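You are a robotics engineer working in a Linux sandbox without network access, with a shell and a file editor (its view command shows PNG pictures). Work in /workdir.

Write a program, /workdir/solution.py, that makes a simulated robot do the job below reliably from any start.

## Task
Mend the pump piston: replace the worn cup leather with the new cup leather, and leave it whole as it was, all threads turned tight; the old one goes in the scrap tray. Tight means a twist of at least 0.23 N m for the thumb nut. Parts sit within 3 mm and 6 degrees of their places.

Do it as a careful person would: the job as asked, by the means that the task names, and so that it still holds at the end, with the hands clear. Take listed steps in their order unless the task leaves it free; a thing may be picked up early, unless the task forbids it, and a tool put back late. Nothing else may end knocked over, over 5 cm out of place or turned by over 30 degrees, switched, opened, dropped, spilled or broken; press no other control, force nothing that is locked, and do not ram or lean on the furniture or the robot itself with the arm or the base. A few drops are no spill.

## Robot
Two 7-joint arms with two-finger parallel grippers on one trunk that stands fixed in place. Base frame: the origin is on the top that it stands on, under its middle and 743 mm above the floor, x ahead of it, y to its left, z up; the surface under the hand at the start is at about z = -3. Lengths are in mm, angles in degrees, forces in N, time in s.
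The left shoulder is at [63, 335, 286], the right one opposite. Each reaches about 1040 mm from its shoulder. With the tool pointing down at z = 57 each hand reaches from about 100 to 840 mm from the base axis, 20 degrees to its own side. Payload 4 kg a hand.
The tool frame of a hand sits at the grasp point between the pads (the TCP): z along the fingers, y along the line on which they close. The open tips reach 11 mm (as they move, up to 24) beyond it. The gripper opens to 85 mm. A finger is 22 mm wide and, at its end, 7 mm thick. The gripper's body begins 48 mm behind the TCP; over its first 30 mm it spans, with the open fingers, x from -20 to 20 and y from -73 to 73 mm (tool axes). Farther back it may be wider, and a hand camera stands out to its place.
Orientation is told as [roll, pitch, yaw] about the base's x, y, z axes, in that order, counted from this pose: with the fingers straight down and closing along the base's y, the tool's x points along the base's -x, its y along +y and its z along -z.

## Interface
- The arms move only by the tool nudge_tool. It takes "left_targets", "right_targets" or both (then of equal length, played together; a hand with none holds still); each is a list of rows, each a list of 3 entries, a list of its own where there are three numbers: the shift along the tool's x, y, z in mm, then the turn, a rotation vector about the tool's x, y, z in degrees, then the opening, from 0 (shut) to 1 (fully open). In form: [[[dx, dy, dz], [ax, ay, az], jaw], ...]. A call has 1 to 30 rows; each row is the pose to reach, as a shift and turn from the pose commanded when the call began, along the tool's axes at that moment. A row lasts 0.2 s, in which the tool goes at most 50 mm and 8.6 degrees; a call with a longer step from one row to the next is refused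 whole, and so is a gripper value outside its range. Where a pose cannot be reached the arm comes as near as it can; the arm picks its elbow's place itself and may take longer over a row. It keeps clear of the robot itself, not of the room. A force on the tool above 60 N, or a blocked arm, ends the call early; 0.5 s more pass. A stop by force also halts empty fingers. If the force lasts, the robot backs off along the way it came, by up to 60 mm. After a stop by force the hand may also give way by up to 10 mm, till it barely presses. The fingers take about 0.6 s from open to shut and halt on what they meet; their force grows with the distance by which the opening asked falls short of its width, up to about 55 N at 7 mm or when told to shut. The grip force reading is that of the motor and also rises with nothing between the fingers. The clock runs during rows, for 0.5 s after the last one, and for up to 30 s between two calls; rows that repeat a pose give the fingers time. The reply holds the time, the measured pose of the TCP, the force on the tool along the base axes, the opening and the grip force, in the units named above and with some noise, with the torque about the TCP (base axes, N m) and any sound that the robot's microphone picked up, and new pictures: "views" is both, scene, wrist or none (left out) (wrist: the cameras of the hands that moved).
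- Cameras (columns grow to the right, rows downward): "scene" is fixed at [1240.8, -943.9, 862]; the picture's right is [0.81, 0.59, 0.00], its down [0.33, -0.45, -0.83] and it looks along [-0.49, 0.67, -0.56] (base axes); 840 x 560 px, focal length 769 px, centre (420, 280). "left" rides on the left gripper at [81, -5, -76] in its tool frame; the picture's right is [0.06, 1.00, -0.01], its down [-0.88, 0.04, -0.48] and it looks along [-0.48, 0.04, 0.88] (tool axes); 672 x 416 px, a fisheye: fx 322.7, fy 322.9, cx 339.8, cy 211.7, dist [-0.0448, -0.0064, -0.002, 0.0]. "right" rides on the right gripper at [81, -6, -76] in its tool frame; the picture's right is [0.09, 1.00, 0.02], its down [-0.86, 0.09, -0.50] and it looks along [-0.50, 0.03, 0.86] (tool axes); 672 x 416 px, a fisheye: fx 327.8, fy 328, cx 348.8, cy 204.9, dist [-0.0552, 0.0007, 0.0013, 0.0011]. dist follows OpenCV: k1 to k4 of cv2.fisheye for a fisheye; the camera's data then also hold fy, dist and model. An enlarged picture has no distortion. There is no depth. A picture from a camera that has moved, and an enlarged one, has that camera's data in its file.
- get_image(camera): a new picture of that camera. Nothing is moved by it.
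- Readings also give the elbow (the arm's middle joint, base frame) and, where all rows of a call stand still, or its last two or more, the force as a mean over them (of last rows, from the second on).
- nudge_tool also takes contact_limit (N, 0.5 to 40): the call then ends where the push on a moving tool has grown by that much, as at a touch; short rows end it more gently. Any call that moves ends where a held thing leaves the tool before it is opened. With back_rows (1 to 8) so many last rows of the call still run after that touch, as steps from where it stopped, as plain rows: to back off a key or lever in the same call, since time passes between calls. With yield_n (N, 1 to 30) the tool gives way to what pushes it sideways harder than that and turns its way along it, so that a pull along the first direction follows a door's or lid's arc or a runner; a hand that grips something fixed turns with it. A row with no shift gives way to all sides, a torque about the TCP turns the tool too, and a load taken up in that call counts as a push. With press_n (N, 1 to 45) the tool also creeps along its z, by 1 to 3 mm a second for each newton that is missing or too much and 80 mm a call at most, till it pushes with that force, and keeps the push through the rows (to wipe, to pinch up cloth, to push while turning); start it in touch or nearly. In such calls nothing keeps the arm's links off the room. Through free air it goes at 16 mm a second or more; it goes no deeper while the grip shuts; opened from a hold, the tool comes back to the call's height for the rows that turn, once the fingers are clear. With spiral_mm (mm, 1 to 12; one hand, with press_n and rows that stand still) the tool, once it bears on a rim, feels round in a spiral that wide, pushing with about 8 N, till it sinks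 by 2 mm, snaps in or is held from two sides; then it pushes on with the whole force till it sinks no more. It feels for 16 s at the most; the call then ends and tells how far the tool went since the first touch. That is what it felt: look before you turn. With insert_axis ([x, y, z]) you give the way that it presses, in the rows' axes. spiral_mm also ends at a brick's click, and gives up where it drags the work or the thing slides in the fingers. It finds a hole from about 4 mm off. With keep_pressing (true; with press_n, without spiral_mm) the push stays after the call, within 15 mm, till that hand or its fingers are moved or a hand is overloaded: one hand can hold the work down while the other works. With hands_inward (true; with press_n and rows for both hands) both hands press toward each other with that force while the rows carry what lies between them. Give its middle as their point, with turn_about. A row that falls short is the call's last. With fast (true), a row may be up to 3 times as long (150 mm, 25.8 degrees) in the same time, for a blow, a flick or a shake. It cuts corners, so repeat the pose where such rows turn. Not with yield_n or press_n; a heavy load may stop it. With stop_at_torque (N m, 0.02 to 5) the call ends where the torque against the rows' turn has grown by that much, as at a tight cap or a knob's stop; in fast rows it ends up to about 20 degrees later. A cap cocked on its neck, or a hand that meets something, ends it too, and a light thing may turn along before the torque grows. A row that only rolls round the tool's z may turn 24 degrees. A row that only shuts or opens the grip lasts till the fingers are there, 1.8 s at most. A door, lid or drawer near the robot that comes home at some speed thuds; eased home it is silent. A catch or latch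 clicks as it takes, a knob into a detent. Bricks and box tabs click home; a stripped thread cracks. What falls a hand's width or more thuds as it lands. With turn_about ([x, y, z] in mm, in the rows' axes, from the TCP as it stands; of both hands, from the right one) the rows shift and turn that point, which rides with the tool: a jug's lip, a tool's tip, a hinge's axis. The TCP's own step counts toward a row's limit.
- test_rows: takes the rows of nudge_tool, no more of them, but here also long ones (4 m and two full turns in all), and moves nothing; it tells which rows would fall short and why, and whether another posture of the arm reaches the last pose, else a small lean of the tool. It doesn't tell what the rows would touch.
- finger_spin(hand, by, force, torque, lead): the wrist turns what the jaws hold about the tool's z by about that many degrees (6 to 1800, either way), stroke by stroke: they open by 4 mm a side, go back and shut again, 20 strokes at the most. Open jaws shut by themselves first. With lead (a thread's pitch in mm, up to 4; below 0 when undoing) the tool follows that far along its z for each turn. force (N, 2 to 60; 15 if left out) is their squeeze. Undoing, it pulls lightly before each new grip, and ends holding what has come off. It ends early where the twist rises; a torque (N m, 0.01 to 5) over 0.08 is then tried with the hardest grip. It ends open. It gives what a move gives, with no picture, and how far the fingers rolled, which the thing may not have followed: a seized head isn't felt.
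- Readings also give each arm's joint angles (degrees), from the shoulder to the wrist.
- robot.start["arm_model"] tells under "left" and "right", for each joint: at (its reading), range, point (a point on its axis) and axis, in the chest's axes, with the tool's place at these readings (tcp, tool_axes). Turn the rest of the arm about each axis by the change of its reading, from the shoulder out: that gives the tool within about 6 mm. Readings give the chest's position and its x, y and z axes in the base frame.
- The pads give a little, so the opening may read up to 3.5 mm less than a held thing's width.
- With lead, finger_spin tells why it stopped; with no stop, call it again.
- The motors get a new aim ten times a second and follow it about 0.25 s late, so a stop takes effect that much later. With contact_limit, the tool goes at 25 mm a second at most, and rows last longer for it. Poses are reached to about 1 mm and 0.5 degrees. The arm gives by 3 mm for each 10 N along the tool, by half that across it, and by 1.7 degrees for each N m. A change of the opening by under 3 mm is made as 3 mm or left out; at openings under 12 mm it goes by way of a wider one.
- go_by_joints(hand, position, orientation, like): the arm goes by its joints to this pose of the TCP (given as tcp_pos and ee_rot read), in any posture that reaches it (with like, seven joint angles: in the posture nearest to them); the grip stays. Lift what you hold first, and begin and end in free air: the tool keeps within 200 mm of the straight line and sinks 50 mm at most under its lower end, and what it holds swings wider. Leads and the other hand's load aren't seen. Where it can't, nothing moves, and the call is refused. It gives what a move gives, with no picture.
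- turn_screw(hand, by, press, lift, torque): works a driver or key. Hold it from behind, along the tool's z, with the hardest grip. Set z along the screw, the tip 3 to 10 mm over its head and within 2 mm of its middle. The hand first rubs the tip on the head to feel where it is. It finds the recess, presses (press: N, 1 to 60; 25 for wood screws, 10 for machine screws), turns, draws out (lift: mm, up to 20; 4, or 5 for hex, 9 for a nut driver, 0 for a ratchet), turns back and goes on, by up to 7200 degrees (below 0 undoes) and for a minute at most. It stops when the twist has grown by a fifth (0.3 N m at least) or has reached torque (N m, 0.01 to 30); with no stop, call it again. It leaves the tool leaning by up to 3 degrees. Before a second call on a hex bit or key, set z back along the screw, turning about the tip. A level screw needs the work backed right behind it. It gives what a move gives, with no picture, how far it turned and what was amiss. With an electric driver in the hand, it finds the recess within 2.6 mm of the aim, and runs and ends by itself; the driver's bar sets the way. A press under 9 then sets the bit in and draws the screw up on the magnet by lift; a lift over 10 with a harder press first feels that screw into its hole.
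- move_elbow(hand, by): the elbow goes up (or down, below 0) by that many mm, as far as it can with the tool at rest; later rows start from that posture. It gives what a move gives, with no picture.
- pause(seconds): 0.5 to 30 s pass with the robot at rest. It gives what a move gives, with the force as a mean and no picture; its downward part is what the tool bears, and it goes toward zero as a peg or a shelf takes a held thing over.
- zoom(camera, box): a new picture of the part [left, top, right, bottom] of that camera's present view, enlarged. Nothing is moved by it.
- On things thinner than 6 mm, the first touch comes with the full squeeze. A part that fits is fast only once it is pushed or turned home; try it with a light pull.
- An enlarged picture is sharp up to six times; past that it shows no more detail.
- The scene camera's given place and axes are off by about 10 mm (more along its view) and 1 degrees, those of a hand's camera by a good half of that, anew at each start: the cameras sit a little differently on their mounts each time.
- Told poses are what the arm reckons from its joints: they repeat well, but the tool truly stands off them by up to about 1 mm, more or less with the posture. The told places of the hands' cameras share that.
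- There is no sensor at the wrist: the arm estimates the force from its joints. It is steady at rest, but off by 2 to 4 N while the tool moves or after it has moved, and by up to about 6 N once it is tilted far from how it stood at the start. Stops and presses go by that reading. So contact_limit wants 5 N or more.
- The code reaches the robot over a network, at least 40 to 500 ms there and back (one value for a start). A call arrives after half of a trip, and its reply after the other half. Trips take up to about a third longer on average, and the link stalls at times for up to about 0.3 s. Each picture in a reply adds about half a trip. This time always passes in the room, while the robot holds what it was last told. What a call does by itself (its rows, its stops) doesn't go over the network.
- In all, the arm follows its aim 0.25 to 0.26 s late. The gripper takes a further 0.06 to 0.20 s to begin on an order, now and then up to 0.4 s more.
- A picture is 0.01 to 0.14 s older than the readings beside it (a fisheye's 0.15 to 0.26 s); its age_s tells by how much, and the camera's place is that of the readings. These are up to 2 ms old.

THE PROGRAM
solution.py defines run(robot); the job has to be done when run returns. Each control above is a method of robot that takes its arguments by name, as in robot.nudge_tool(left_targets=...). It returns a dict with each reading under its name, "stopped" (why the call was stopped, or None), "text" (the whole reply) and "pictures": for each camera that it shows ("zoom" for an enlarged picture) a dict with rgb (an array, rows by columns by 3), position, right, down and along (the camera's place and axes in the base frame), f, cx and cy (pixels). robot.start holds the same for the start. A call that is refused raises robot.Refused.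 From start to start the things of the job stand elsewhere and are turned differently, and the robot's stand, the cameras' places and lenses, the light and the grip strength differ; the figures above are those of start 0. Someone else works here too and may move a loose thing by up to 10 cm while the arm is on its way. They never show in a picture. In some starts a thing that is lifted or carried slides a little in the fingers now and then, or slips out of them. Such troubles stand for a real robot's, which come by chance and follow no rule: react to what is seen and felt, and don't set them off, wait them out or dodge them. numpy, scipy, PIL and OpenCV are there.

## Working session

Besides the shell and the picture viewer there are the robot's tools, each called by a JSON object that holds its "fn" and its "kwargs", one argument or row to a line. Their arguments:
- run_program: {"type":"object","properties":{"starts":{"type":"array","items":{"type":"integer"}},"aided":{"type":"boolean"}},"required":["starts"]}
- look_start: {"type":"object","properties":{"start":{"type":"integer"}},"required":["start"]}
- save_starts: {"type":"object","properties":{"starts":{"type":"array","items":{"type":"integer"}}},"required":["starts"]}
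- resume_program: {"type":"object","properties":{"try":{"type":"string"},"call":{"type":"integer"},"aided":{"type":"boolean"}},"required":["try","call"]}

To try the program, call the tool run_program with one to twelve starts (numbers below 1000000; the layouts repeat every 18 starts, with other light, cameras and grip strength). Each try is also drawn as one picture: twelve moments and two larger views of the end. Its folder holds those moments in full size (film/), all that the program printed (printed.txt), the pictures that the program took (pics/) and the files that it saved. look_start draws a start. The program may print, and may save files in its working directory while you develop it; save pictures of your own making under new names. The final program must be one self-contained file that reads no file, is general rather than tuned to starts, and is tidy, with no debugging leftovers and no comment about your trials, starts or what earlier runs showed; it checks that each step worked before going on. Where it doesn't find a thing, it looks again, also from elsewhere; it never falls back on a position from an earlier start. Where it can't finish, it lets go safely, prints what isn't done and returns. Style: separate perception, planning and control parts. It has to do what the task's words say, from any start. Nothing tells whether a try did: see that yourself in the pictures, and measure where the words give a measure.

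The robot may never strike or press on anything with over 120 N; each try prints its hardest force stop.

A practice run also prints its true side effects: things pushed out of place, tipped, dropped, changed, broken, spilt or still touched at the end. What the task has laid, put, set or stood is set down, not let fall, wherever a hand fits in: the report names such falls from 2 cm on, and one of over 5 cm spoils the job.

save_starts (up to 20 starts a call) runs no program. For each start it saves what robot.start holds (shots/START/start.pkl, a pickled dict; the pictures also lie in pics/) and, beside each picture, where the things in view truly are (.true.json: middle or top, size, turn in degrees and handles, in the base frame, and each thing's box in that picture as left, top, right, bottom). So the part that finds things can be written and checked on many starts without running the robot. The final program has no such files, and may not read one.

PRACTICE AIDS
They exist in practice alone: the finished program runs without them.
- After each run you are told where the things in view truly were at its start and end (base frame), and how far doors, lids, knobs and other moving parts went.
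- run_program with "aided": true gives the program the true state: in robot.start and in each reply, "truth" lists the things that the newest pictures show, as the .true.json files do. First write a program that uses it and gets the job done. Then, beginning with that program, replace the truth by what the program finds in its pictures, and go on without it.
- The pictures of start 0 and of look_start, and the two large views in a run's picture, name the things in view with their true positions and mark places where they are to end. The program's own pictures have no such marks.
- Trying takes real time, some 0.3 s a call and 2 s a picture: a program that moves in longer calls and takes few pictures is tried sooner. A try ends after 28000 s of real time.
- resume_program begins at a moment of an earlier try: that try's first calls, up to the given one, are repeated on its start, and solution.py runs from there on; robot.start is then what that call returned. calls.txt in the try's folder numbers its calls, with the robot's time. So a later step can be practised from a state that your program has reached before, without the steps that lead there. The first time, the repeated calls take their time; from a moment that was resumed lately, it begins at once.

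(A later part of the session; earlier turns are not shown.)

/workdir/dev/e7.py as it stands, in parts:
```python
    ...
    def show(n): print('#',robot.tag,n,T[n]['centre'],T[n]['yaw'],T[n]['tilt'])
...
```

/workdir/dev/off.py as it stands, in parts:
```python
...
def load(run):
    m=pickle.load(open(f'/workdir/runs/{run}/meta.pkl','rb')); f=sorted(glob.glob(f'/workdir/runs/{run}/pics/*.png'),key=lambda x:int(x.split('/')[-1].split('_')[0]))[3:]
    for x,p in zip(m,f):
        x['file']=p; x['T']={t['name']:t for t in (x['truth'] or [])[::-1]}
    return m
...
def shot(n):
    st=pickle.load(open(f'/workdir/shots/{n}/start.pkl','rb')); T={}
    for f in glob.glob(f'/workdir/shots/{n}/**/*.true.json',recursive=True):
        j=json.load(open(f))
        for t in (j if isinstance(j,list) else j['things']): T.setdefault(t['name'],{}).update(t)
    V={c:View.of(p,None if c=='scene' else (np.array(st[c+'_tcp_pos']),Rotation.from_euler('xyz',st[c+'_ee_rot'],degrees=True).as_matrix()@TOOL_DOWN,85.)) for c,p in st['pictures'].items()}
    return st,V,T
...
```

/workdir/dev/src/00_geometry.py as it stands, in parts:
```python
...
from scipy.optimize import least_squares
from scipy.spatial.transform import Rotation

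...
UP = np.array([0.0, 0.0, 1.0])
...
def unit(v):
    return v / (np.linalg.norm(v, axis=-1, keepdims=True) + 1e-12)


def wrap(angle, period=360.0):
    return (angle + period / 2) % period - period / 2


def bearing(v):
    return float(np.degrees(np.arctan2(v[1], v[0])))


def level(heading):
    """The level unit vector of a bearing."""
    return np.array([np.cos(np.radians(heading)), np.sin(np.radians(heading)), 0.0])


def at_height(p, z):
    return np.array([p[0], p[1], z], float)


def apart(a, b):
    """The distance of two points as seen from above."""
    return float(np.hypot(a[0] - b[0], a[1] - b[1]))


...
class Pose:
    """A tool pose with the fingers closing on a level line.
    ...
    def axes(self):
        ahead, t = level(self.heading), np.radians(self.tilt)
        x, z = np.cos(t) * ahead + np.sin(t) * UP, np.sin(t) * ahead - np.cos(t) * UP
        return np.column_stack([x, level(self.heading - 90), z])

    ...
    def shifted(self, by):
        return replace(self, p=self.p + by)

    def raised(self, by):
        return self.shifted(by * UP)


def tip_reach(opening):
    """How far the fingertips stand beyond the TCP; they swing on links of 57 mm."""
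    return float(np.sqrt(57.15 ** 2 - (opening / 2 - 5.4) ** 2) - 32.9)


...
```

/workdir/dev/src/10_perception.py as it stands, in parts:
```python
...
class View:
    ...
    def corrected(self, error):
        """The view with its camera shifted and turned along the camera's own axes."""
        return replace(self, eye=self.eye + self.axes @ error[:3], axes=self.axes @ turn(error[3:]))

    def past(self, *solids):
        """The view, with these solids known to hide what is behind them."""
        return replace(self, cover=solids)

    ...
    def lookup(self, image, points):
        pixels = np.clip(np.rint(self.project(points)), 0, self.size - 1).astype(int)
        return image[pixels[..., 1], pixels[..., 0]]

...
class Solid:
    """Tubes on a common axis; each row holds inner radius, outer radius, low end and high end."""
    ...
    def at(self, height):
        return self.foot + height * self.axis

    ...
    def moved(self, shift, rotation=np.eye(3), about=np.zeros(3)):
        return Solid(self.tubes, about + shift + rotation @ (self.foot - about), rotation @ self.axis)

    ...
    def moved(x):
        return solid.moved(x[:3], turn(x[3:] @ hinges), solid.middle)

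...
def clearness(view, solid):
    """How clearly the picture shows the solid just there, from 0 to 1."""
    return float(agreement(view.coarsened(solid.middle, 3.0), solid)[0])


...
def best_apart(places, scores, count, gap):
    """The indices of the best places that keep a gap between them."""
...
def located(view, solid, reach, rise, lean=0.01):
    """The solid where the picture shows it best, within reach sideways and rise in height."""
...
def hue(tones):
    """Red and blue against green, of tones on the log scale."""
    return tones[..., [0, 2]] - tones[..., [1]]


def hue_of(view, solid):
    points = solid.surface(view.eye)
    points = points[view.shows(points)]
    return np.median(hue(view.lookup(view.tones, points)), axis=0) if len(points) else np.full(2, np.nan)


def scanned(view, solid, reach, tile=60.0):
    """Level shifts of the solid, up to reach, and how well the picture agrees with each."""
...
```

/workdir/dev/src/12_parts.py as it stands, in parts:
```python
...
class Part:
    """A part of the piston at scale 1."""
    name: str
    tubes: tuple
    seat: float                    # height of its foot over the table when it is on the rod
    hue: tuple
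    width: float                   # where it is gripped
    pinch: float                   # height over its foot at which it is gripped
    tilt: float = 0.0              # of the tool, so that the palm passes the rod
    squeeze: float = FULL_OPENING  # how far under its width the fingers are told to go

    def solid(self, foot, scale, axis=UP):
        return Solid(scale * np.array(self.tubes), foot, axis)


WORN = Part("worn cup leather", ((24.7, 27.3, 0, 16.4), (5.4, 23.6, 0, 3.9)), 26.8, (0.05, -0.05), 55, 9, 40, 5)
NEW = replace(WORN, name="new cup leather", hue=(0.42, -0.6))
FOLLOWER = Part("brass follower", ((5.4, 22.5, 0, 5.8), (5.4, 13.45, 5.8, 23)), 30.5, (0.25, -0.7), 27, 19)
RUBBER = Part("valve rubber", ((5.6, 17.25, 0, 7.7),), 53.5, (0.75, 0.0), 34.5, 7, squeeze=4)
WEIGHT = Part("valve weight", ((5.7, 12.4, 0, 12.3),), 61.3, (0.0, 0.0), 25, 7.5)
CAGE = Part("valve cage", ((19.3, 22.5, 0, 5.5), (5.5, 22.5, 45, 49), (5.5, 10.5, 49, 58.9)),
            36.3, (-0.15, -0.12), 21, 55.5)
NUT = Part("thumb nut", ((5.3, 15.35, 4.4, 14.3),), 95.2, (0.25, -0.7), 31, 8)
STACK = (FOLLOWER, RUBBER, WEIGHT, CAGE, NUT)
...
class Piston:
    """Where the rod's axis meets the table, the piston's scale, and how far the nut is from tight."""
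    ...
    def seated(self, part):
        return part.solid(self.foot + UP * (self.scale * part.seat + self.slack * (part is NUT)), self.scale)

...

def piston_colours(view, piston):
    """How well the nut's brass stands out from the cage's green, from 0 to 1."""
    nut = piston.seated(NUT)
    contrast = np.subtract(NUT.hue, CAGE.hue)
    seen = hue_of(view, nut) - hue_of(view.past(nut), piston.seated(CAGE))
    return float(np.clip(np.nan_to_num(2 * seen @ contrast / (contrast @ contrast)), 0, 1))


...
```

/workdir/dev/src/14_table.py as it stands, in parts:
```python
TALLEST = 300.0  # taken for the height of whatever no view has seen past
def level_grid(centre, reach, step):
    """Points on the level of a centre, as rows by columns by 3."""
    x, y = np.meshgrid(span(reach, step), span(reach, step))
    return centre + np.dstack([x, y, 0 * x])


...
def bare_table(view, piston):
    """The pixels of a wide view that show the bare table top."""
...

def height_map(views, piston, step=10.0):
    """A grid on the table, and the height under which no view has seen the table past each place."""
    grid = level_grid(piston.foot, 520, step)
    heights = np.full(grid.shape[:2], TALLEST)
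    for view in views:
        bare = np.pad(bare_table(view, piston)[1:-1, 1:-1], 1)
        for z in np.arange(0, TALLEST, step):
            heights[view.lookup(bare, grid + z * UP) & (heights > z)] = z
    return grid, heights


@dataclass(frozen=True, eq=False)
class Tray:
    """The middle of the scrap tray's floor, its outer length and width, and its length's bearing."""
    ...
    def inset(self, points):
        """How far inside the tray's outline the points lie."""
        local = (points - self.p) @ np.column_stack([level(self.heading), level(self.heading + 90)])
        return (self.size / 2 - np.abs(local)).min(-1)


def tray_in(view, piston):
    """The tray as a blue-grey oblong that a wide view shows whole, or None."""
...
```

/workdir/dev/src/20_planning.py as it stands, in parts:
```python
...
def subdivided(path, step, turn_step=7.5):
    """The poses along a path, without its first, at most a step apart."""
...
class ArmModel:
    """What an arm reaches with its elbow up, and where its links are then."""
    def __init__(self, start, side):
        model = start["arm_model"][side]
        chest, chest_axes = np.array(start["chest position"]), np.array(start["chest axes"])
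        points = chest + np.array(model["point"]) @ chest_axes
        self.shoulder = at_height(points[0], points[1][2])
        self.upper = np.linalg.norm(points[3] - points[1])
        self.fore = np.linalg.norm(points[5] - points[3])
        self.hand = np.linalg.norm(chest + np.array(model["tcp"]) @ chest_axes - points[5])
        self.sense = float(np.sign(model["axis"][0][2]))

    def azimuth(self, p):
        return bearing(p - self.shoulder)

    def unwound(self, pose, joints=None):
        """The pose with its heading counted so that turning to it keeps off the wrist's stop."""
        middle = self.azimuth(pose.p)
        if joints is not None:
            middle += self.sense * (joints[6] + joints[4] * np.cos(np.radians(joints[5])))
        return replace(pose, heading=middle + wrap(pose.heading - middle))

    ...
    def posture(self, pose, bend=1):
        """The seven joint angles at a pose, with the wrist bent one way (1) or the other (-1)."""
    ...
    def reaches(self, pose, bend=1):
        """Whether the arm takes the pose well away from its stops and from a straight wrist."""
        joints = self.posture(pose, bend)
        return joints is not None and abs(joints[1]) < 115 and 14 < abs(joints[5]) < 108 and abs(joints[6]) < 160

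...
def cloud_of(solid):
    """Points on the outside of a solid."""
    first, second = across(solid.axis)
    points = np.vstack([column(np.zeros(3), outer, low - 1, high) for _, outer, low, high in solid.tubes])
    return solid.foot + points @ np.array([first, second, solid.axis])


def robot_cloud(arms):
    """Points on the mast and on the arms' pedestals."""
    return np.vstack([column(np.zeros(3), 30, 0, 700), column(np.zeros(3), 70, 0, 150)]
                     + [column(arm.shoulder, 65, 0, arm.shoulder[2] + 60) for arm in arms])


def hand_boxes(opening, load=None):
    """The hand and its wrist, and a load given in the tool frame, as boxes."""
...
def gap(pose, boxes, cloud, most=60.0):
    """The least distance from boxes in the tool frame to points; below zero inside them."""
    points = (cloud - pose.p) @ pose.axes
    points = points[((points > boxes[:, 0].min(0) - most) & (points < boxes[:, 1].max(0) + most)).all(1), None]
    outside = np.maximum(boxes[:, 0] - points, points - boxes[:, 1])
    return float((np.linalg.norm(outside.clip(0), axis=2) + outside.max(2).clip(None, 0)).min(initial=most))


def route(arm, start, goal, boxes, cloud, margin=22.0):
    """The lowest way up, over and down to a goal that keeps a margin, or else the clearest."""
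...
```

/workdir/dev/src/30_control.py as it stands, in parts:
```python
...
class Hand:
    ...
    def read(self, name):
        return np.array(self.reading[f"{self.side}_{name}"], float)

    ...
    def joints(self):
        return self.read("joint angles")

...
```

View /tmp/m.png

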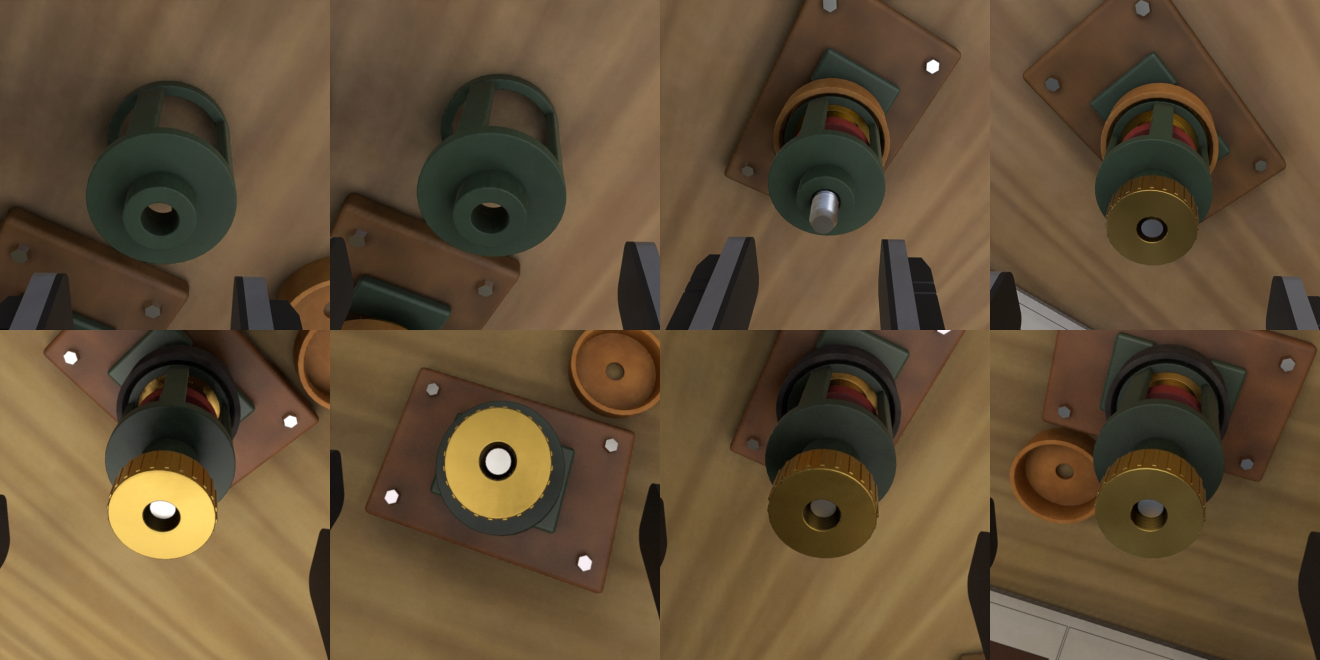

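```bash
cd /workdir && python - <<'E'
import re
p='dev/src/14_table.py'; s=open(p).read()
a=s.index('def height_map'); b=s.index('@dataclass(frozen=True, eq=False)\nclass Tray')
s=s[:a]+s[b:]
s+='''class Bench:
    """What is known of the table: the piston, the tray, the parts' places, and how high the rest may be."""

    def __init__(self, piston, views):
        self.piston, self.tray = piston, None
        self.places = {part: piston.seated(part) for part in (WORN, *STACK)}
        self.grid = level_grid(piston.foot, 520, 10.0)
        self.heights = np.full(self.grid.shape[:2], TALLEST)
        self._explain(piston.foot, 95)
        for view in views:
            self.take_in(view)

    def _explain(self, p, radius):
        self.heights[np.linalg.norm((self.grid - p)[..., :2], axis=2) < radius] = 0

    def take_in(self, view):
        """Lower the heights to where a wide view sees the table past them, and note the tray."""
        bare = np.pad(bare_table(view, self.piston)[1:-1, 1:-1], 1)
        for z in np.arange(0, TALLEST, 10.0):
            self.heights[view.lookup(bare, self.grid + z * UP) & (self.heights > z)] = z
        tray = tray_in(view, self.piston)
        if tray:
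            self.tray = tray
            self.heights[tray.inset(self.grid) > -15] = 0

    def place(self, part, solid):
        self.places[part] = solid
        self._explain(solid.middle, solid.radius + 13)

    def on_rod(self, part):
        return part in self.places and apart(self.places[part].middle, self.piston.foot) < 8

    def likely_places(self, view, part):
        """Where a wide view may show a part on the table, the best first."""
        solid = part.solid(self.piston.foot, self.piston.scale)
        shifts, scores = scanned(view, solid, 420)
        for taken in [self.piston.rod, *self.places.values()]:
            scores[np.linalg.norm((solid.foot + shifts - taken.foot)[:, :2], axis=1) < 30] = 0
        found = [(scores[k], solid.moved(shifts[k])) for k in best_apart(shifts, scores, 12, 20)]
        found = [(score * part.likeness(hue_of(view, solid)), solid) for score, solid in found]
        return [solid for score, solid in sorted(found, key=lambda one: -one[0]) if score > 0.25]


'''
open(p,'w').write(s)

p='dev/src/12_parts.py'; s=open(p).read()
s=s.replace('''    tilt: float = 0.0              # of the tool, so that the palm passes the rod
''','''    tilt: float = 0.0              # of the tool, so that the palm passes the rod
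    spread: float = 16.0           # how far over its width the fingers open
''')
s=s.replace('''foot, axis)


WORN''','''foot, axis)

    def likeness(self, hue):
        """How well a hue fits the part, from 0 to 1."""
        return float(np.nan_to_num(np.exp(-(np.linalg.norm(hue - self.hue) / 0.55) ** 4)))


WORN''')
s=s.replace('''26.8, (0.05, -0.05), 55, 9, 40, 5)''','''26.8, (0.05, -0.05), 55, 9,
            tilt=40, spread=22, squeeze=6)''')
s=s.replace('(0.25, -0.7), 27, 19)','(0.25, -0.7), 27, 19, spread=11)')
s=s.replace('61.3, (0.0, 0.0)','61.3, (0.1, -0.05)')
s=s.replace('''def piston_colours''','''def part_in(view, part, guess, reach, rise, lean=0.01):
    """A part's solid where an enlarged picture shows it near a guess, or None."""
    solid = located(view, guess, reach, rise, lean)
    return solid if clearness(view, solid) > 0.45 and part.likeness(hue_of(view, solid)) > 0.4 else None


def bars_bearing(view, cage):
    """The bearing of one of an upright cage's four bars, and how clearly they show."""
    angles = bearing(view.eye - cage.foot) + np.arange(-45, 45)
    wall = np.array([[cage.at(share * cage.height) + 0.94 * cage.radius * level(angle)
                      for share in np.linspace(0.25, 0.55, 8)] for angle in angles])
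    unlike = np.linalg.norm(hue(view.lookup(view.tones, wall)) - hue_of(view, cage), axis=2).mean(1)
    bar = unlike < 0.65 * unlike.min() + 0.35 * np.median(unlike)
    wave = np.exp(4j * np.radians(angles[bar])).mean()
    return np.angle(wave, deg=True) / 4, abs(wave)


def piston_colours''')
open(p,'w').write(s)

p='dev/src/00_geometry.py'; s=open(p).read()
s=s.replace("from scipy.spatial.transform","from scipy.spatial import KDTree\nfrom scipy.spatial.transform")
open(p,'w').write(s)
E
cat > /tmp/a.py <<'E'
exec(open('/workdir/dev/off.py').read())
for run,(e,*p) in pickle.load(open('/workdir/dev/cal2.pkl','rb')).items():
    m=load(run); p=Piston(*p); print(run,end=' ')
    for x in m:
        if x['tag']=='near':
            v=view(x).corrected(e); b,c=bars_bearing(v.past(p.seated(NUT)),p.seated(CAGE)); print(round(wrap(b-45-x['T']['valve cage']['yaw'],90),1),round(c,2),end=' | ')
    print()
for run in ('016_start8','016_start4','016_start9'):
  for x in load(run):
    if x['tag'] in('table valve cage','parked valve cage','stack valve cage','built valve cage') and x['kind']=='zoom':
        t=x['T']['valve cage']; v=view(x); S=t['size'][0]/45
        c=located(v,CAGE.solid(at_height(t['centre'],t['foot_top_z'][0]),S),10,12); b,k=bars_bearing(v,c); print(run,x['tag'],round(wrap(b-45-t['yaw'],90),1),round(k,2),t['yaw'])
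E
python /tmp/a.py
```

```text
018_start13 -1.6 0.82 | 11.9 1.0 | 2.6 0.8 | 0.2 0.86 | 
018_start15 -0.3 0.89 | 42.5 0.84 | 1.4 0.88 | 2.1 0.82 | 
019_start2 -0.7 0.9 | 36.8 0.89 | 2.7 0.78 | 1.8 0.79 | 
019_start3 -1.9 0.85 | 40.5 0.72 | -0.2 0.75 | 0.7 0.7 | 
019_start6 4.3 0.77 | 21.8 0.48 | 0.2 0.9 | 0.2 0.9 | 
019_start7 -0.3 0.89 | 26.5 0.65 | -0.1 0.86 | 3.3 0.78 | 
019_start12 -1.1 0.89 | -21.0 0.62 | 1.1 0.82 | 3.8 0.78 | 
016_start8 stack valve cage 0.5 0.86 1.0
016_start8 parked valve cage 0.0 0.88 1.0
016_start8 table valve cage 0.3 0.87 1.0
016_start8 built valve cage 0.3 0.86 1.0
016_start4 stack valve cage 2.5 0.77 1.0
016_start4 parked valve cage -1.3 0.77 2.0
016_start9 stack valve cage 3.1 0.8 4.0
016_start9 parked valve cage 4.2 0.8 5.0
```

```bash
cd /workdir && cat > dev/src/22_grips.py <<'E'
def hand_cloud(pose, opening):
    """Points all through a hand."""
    points = [list(itertools.product(*(np.linspace(a, b, int((b - a) / 16) + 2) for a, b in box.T)))
              for box in hand_boxes(opening)]
    return pose.p + np.vstack(points) @ pose.axes.T


def limb_cloud(*joints):
    """Points round the links between an arm's joints."""
    links = [Solid(np.array([(0, 55, -40, np.linalg.norm(b - a) + 40)]), a, unit(b - a))
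             for a, b in zip(joints, joints[1:])]
    return np.vstack([cloud_of(link)[::3] for link in links])


def clutter_cloud(bench, past_edge=True):
    """Points on the skin of the bench's heights, with or without those past the table's edge."""
    heights = bench.heights
    if not past_edge:
        hull = cv2.convexHull(np.argwhere(heights.T == 0))
        heights = heights * cv2.fillConvexPoly(np.zeros(heights.shape), hull, 1)
    lowest = ndimage.minimum_filter(heights, 3)
    return np.vstack([(bench.grid + (heights - depth)[..., None] * UP)[(heights > depth) & (heights - depth >= lowest)]
                      for depth in np.arange(0, TALLEST, 15)])


def tray_cloud(tray):
    points = level_grid(tray.p, 120, 4.0)
    return points[np.abs(tray.inset(points) - 3) < 3] + (Tray.RIM - Tray.FLOOR) * UP


def bench_cloud(bench, without=(), past_edge=True):
    """Points on all that stands on the table, without some parts."""
    solids = [bench.piston.stand, bench.piston.rod] + [bench.places[part] for part in bench.places if part not in without]
    trays = [tray_cloud(bench.tray)] if bench.tray else []
    return np.vstack([clutter_cloud(bench, past_edge), *map(cloud_of, solids), *trays])


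HEADINGS = np.arange(-180.0, 180.0, 10.0)


def gripping(part, solid, scale, heading, tilt):
    """The pose at which the fingertips pinch an upright part."""
    pose = Pose(solid.at(scale * part.pinch), heading, tilt)
    return pose.shifted(pose.axes @ [tilt / 8, 0, 5 - tip_reach(scale * part.width)])


def in_tool(solid, p, axes):
    """A gripped solid in the tool frame; the fingers centre it between them."""
    load = solid.moved(-p, axes.T, p)
    return load.moved(load.middle * [0, -1, 0])


def placing(load, foot, heading):
    """The pose at which a load stands upright on a foot."""
    pose = Pose(foot, heading, bearing([-load.axis[2], load.axis[0]]))
    return pose.shifted(-pose.axes @ load.foot)


def roomiest(arm, poses, lift, boxes, cloud, least=2.0):
    """Of poses to come down to from a lift above, the one with most room and an easy wrist, or None."""
    merits = []
    for pose in poses:
        column_poses = [pose.raised(share * lift) for share in (0, 0.5, 1)]
        if all(map(arm.reaches, column_poses)):
            room = min(gap(there, boxes, cloud, 25.0) for there in column_poses)
            _, _, _, _, roll, bend, spin = arm.posture(pose)
            if room > least:
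                merits.append((room - 0.04 * abs(spin) - 0.04 * abs(roll) - 0.3 * max(0, 38 - bend), pose))
    return max(merits, key=lambda one: one[0], default=(0, None))[1]


def parking_spots(bench, solid, cloud, near):
    """Places on the table for a part, the best first: with room all round, and near a point."""
    spots = np.array([bench.piston.foot + radius * level(angle) for radius in range(100, 250, 12) for angle in HEADINGS])
    room = KDTree(cloud[cloud[:, 2] < bench.piston.table + 120, :2]).query(spots[:, :2])[0] - solid.radius
    merit = np.minimum(room, 48 + 0.6 * solid.height) - 0.12 * np.linalg.norm((spots - near)[:, :2], axis=1)
    return spots[best_apart(spots, (room > 15) * (merit + 100), 40, 25)]


@dataclass(frozen=True, eq=False)
class Parting:
    """How two hands part the follower from the worn leather that clings to it.

    The puller takes the follower from above and lifts both; the holder comes in low from the side
    along its way and holds the leather back.
    """
    LIFT = 30.0
    way: list
    pull: Pose

    @property
    def lowered(self):
        hold = self.way[-1]
        lower = Pose(hold.p + 10 * hold.axes[:, 2] - 20 * UP, hold.heading, 70)
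        return lower.shifted(-10 * lower.axes[:, 2])

    def room(self, cloud):
        poses = subdivided([*self.way, self.lowered, self.way[-2]], 30.0)
        return min(gap(pose, hand_boxes(80), cloud, 25.0) for pose in poses)


def holder_way(arm, piston, heading):
    """From high up to the lifted leather, with the wrist bent backward; None out of reach."""
    hold = Pose(piston.seated(WORN).at(piston.scale * WORN.pinch + Parting.LIFT), heading, 78)
    hold = hold.shifted(-10 * hold.axes[:, 2])
    back = hold.shifted(-55 * hold.axes[:, 2])
    for height, tilt in ((300, 75), (250, 65), (200, 55)):
        way = [Pose(at_height(back.p - 60 * level(heading), height), heading, tilt), back.raised(80), back, hold]
        if all(arm.reaches(pose, -1) for pose in subdivided([way[0], *way], 60.0)):
            return way
    return None


def planned_parting(holder, puller, piston, cloud):
    """The parting with most room for both hands, or None."""
    plans = []
    for turned in range(25, 101, 5):
        way = holder_way(holder, piston, holder.azimuth(piston.foot) + turned)
        if way is None:
            continue
        room, holding = Parting(way, None).room(cloud), hand_cloud(way[-1], 80)
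        for askew in (-40, -25, 25, 40):
            pull = gripping(FOLLOWER, piston.seated(FOLLOWER), piston.scale, way[-1].heading + askew, 0)
            if puller.reaches(pull) and puller.reaches(pull.raised(100)):
                between_hands = gap(pull.raised(Parting.LIFT), hand_boxes(27), holding, 25.0)
                plans.append((room + between_hands - 0.1 * abs(turned - 55) - 0.02 * abs(puller.posture(pull)[6]),
                              Parting(way, pull)))
    return max(plans, key=lambda one: one[0], default=(0, None))[1]


E
cat > /tmp/a.py <<'E'
exec(open('/workdir/dev/off.py').read())
for n in range(18):
    st,V,T=shot(n); R,L=ArmModel(st,'right'),ArmModel(st,'left'); z=T['new cup leather']['foot_top_z'][0]
    P=Piston(at_height(T['thumb nut']['centre'],z),T['new cup leather']['size'][0]/55); new=NEW.solid(at_height(T['new cup leather']['centre'],z),P.scale)
    t=T['scrap tray']; tray=Tray(np.array(t['top']),np.array(t['size'][:2])+10,t['yaw'])
    cloud=np.vstack([robot_cloud([R,L]),cloud_of(P.stand),cloud_of(new),tray_cloud(tray)]); t0=time.time()
    pl=planned_parting(R,L,P,cloud); h=pl.way[-1]
    print(n,'rel',round(h.heading-R.azimuth(P.foot)),'askew',round(pl.pull.heading-h.heading),'room',round(pl.room(cloud)),'hands',round(gap(pl.pull.raised(30),hand_boxes(27),hand_cloud(h,80))),round(gap(pl.pull.raised(55),hand_boxes(27),hand_cloud(pl.lowered,80))),'j7',round(L.posture(pl.pull)[6]),'z',pl.way[0].p[2],round(time.time()-t0,1),end=' ')
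    A=R if n!=13 else L
    g=roomiest(A,[gripping(WORN,P.seated(WORN),P.scale,h,40) for h in HEADINGS],110,hand_boxes(78),cloud); load=in_tool(P.seated(WORN),g.p,g.axes)
    d=roomiest(A,[placing(load,tray.p,h) for h in HEADINGS],60,hand_boxes(64,load),cloud)
    print('worn',round(g.heading-A.azimuth(P.foot)),A.posture(g)[4:].round(),'tray',d and (round(d.heading-A.azimuth(tray.p)),A.posture(d)[4:].round().tolist(),round(gap(d,hand_boxes(64,load),cloud))),d and route(A,A.unwound(g.raised(110)),A.unwound(d.raised(60)),hand_boxes(55,load),cloud) is not None)
E
python /tmp/a.py
```

```text
0 rel 55 askew -40 room 8 hands 5 8 j7 -77 z 300.0 0.1 worn -112 [  30.   90. -136.] tray (37, [-44.0, 43.0, 75.0], 7) True
1 rel 75 askew -40 room 8 hands 5 8 j7 -107 z 300.0 0.1 worn 124 [-25.  85. 149.] tray (-67, [42.0, 72.0, -95.0], 7) True
2 rel 55 askew -40 room 8 hands 5 8 j7 -81 z 300.0 0.1 worn 123 [-26.  97. 141.] tray (49, [-40.0, 60.0, 77.0], 7) True
3 rel 55 askew -40 room 9 hands 5 8 j7 -110 z 300.0 0.1 worn 121 [-25.  69. 158.] tray (-123, [27.0, 100.0, -139.0], 7) True
4 rel 50 askew -40 room 8 hands 5 8 j7 -88 z 300.0 0.1 worn 133 [-20.  81. 158.] tray (81, [-40.0, 83.0, 105.0], 7) True
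5 rel 70 askew -40 room 8 hands 5 8 j7 -113 z 300.0 0.1 worn 105 [-34.  69. 148.] tray (-84, [39.0, 87.0, -106.0], 7) True
6 rel 55 askew -40 room 9 hands 5 8 j7 -97 z 300.0 0.1 worn 120 [-26.  84. 147.] tray (92, [-38.0, 85.0, 118.0], 8) True
7 rel 55 askew -40 room 9 hands 5 8 j7 -78 z 300.0 0.1 worn -98 [  36.   83. -127.] tray None None
8 rel 55 askew -40 room 8 hands 5 8 j7 -81 z 300.0 0.1 worn -118 [  28.   97. -137.] tray (48, [-40.0, 61.0, 75.0], 7) True
9 rel 30 askew -40 room 8 hands 5 8 j7 -55 z 300.0 0.1 worn 128 [-24.  97. 146.] tray (71, [-41.0, 76.0, 98.0], 7) True
10 rel 55 askew -40 room 8 hands 5 8 j7 -83 z 300.0 0.1 worn 124 [-25.  92. 145.] tray (51, [-43.0, 57.0, 85.0], 7) True
11 rel 65 askew -40 room 8 hands 5 8 j7 -103 z 300.0 0.1 worn -128 [  23.   93. -148.] tray (-68, [42.0, 73.0, -97.0], 7) True
12 rel 55 askew -40 room 8 hands 5 8 j7 -79 z 300.0 0.1 worn 111 [-31.  95. 131.] tray (17, [-23.0, 38.0, 35.0], 7) True
13 rel 55 askew 40 room 8 hands 5 8 j7 122 z 300.0 0.1 worn 230 [-23.  93. 149.] tray None None
14 rel 55 askew -40 room 9 hands 5 8 j7 -88 z 300.0 0.1 worn 131 [-22.  91. 151.] tray (105, [-33.0, 90.0, 128.0], 7) True
15 rel 55 askew -40 room 8 hands 5 8 j7 -85 z 300.0 0.1 worn 108 [-32.  84. 137.] tray (83, [-41.0, 75.0, 116.0], 7) True
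16 rel 55 askew -40 room 8 hands 5 8 j7 -79 z 300.0 0.1 worn -110 [  31.   82. -140.] tray (-53, [42.0, 63.0, -83.0], 7) True
17 rel 55 askew -40 room 8 hands 5 8 j7 -99 z 300.0 0.1 worn 129 [-22.  76. 158.] tray (91, [-38.0, 88.0, 114.0], 7) True
```

```bash
cd /workdir && cat > /tmp/a.py <<'E'
exec(open('/workdir/dev/off.py').read())
for n in (7,12,13):
    st,V,T=shot(n); R,L=ArmModel(st,'right'),ArmModel(st,'left'); z=T['new cup leather']['foot_top_z'][0]
    P=Piston(at_height(T['thumb nut']['centre'],z),T['new cup leather']['size'][0]/55)
    t=T['scrap tray']; tray=Tray(np.array(t['top']),np.array(t['size'][:2])+10,t['yaw']); print(n,t['size'],R.upper,R.fore,R.hand,R.shoulder,st['arm_model']['right']['range'][5])
    cloud=robot_cloud([R,L]); g=gripping(WORN,P.seated(WORN),P.scale,0,40); load=in_tool(P.seated(WORN),g.p,g.axes)
    for A in (R,L):
      for tilt in (25,40,55):
        print(' ',tilt,[(round(wrap(h-A.azimuth(tray.p))),round(gap(d,hand_boxes(64),cloud))) for h in HEADINGS[::2] for d in [replace(placing(load,tray.p,h),tilt=tilt)] if A.reaches(d) and A.reaches(d.raised(60))])
E
python /tmp/a.py
```

```text
7 [121.0, 92.0] 420.82781514533946 314.5485813034292 309.50008077543373 [  60.1 -330.   286. ] [-117.0, 117.0]
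  25 []
  40 [(-24, 60), (-4, 60), (16, 60)]
  55 [(-24, 60), (16, 60), (36, 60)]
  25 []
  40 [(-20, 60), (0, 60), (20, 60)]
  55 [(-40, 60), (-20, 60), (20, 60), (40, 60)]
12 [130.0, 97.0] 420.81477128077427 314.43384665389954 309.5001615508528 [  60.17 -329.99  285.6 ] [-117.0, 117.0]
  25 []
  40 [(-3, 60), (17, 60)]
  55 [(-23, 60), (17, 60), (37, 60)]
  25 []
  40 [(-20, 60), (0, 60), (20, 60)]
  55 [(-40, 60), (-20, 60), (20, 60), (40, 60)]
13 [125.0, 103.0] 420.80998087022607 314.43643236749784 309.50008077543373 [  60.1 -330.2  285.8] [-117.0, 117.0]
  25 [(98, 47), (118, 41), (138, 43), (-142, 9), (-122, 22), (-102, 9), (-82, 1), (-62, -14), (-42, -12), (38, 20), (58, 28), (78, 43)]
  40 [(98, 59), (118, 60), (138, 60), (-122, 22), (-102, 5), (-82, -1), (-62, -37), (78, 47)]
  55 [(98, 58), (118, 60), (-122, 22), (-102, 4), (-82, -5), (78, 51)]
  25 []
  40 []
  55 []
```

```bash
cd /workdir && cat > /tmp/a.py <<'E'
exec(open('/workdir/dev/off.py').read())
for S in (.96,1.1):
  P=Piston(np.zeros(3),S)
  for tilt in (78,82):
    for off in (10,13):
        hold=Pose(P.seated(WORN).at(9*S+30),0,tilt); hold=hold.shifted(-off*hold.axes[:,2]); c=hand_cloud(hold,80)
        print(S,tilt,off,round(c[:,2].min()),[(a,round(gap(gripping(FOLLOWER,P.seated(FOLLOWER),S,a,0).raised(30),hand_boxes(27),c))) for a in (0,20,30,40,50,60,70,90)])
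E
python /tmp/a.py
```

```text
0.96 78 10 24 [(0, 1), (20, -1), (30, 1), (40, 5), (50, 11), (60, 1), (70, -5), (90, -6)]
0.96 78 13 25 [(0, 3), (20, 2), (30, 3), (40, 7), (50, 11), (60, 3), (70, -2), (90, -4)]
0.96 82 10 18 [(0, 8), (20, 6), (30, 7), (40, 11), (50, 16), (60, 5), (70, 2), (90, 1)]
0.96 82 13 18 [(0, 11), (20, 9), (30, 10), (40, 13), (50, 17), (60, 7), (70, 5), (90, 4)]
1.1 78 10 29 [(0, 1), (20, -1), (30, 1), (40, 5), (50, 11), (60, 1), (70, -5), (90, -7)]
1.1 78 13 30 [(0, 3), (20, 2), (30, 3), (40, 7), (50, 12), (60, 3), (70, -2), (90, -4)]
1.1 82 10 23 [(0, 8), (20, 6), (30, 7), (40, 11), (50, 16), (60, 5), (70, 2), (90, 1)]
1.1 82 13 23 [(0, 11), (20, 9), (30, 10), (40, 13), (50, 18), (60, 7), (70, 5), (90, 4)]
```

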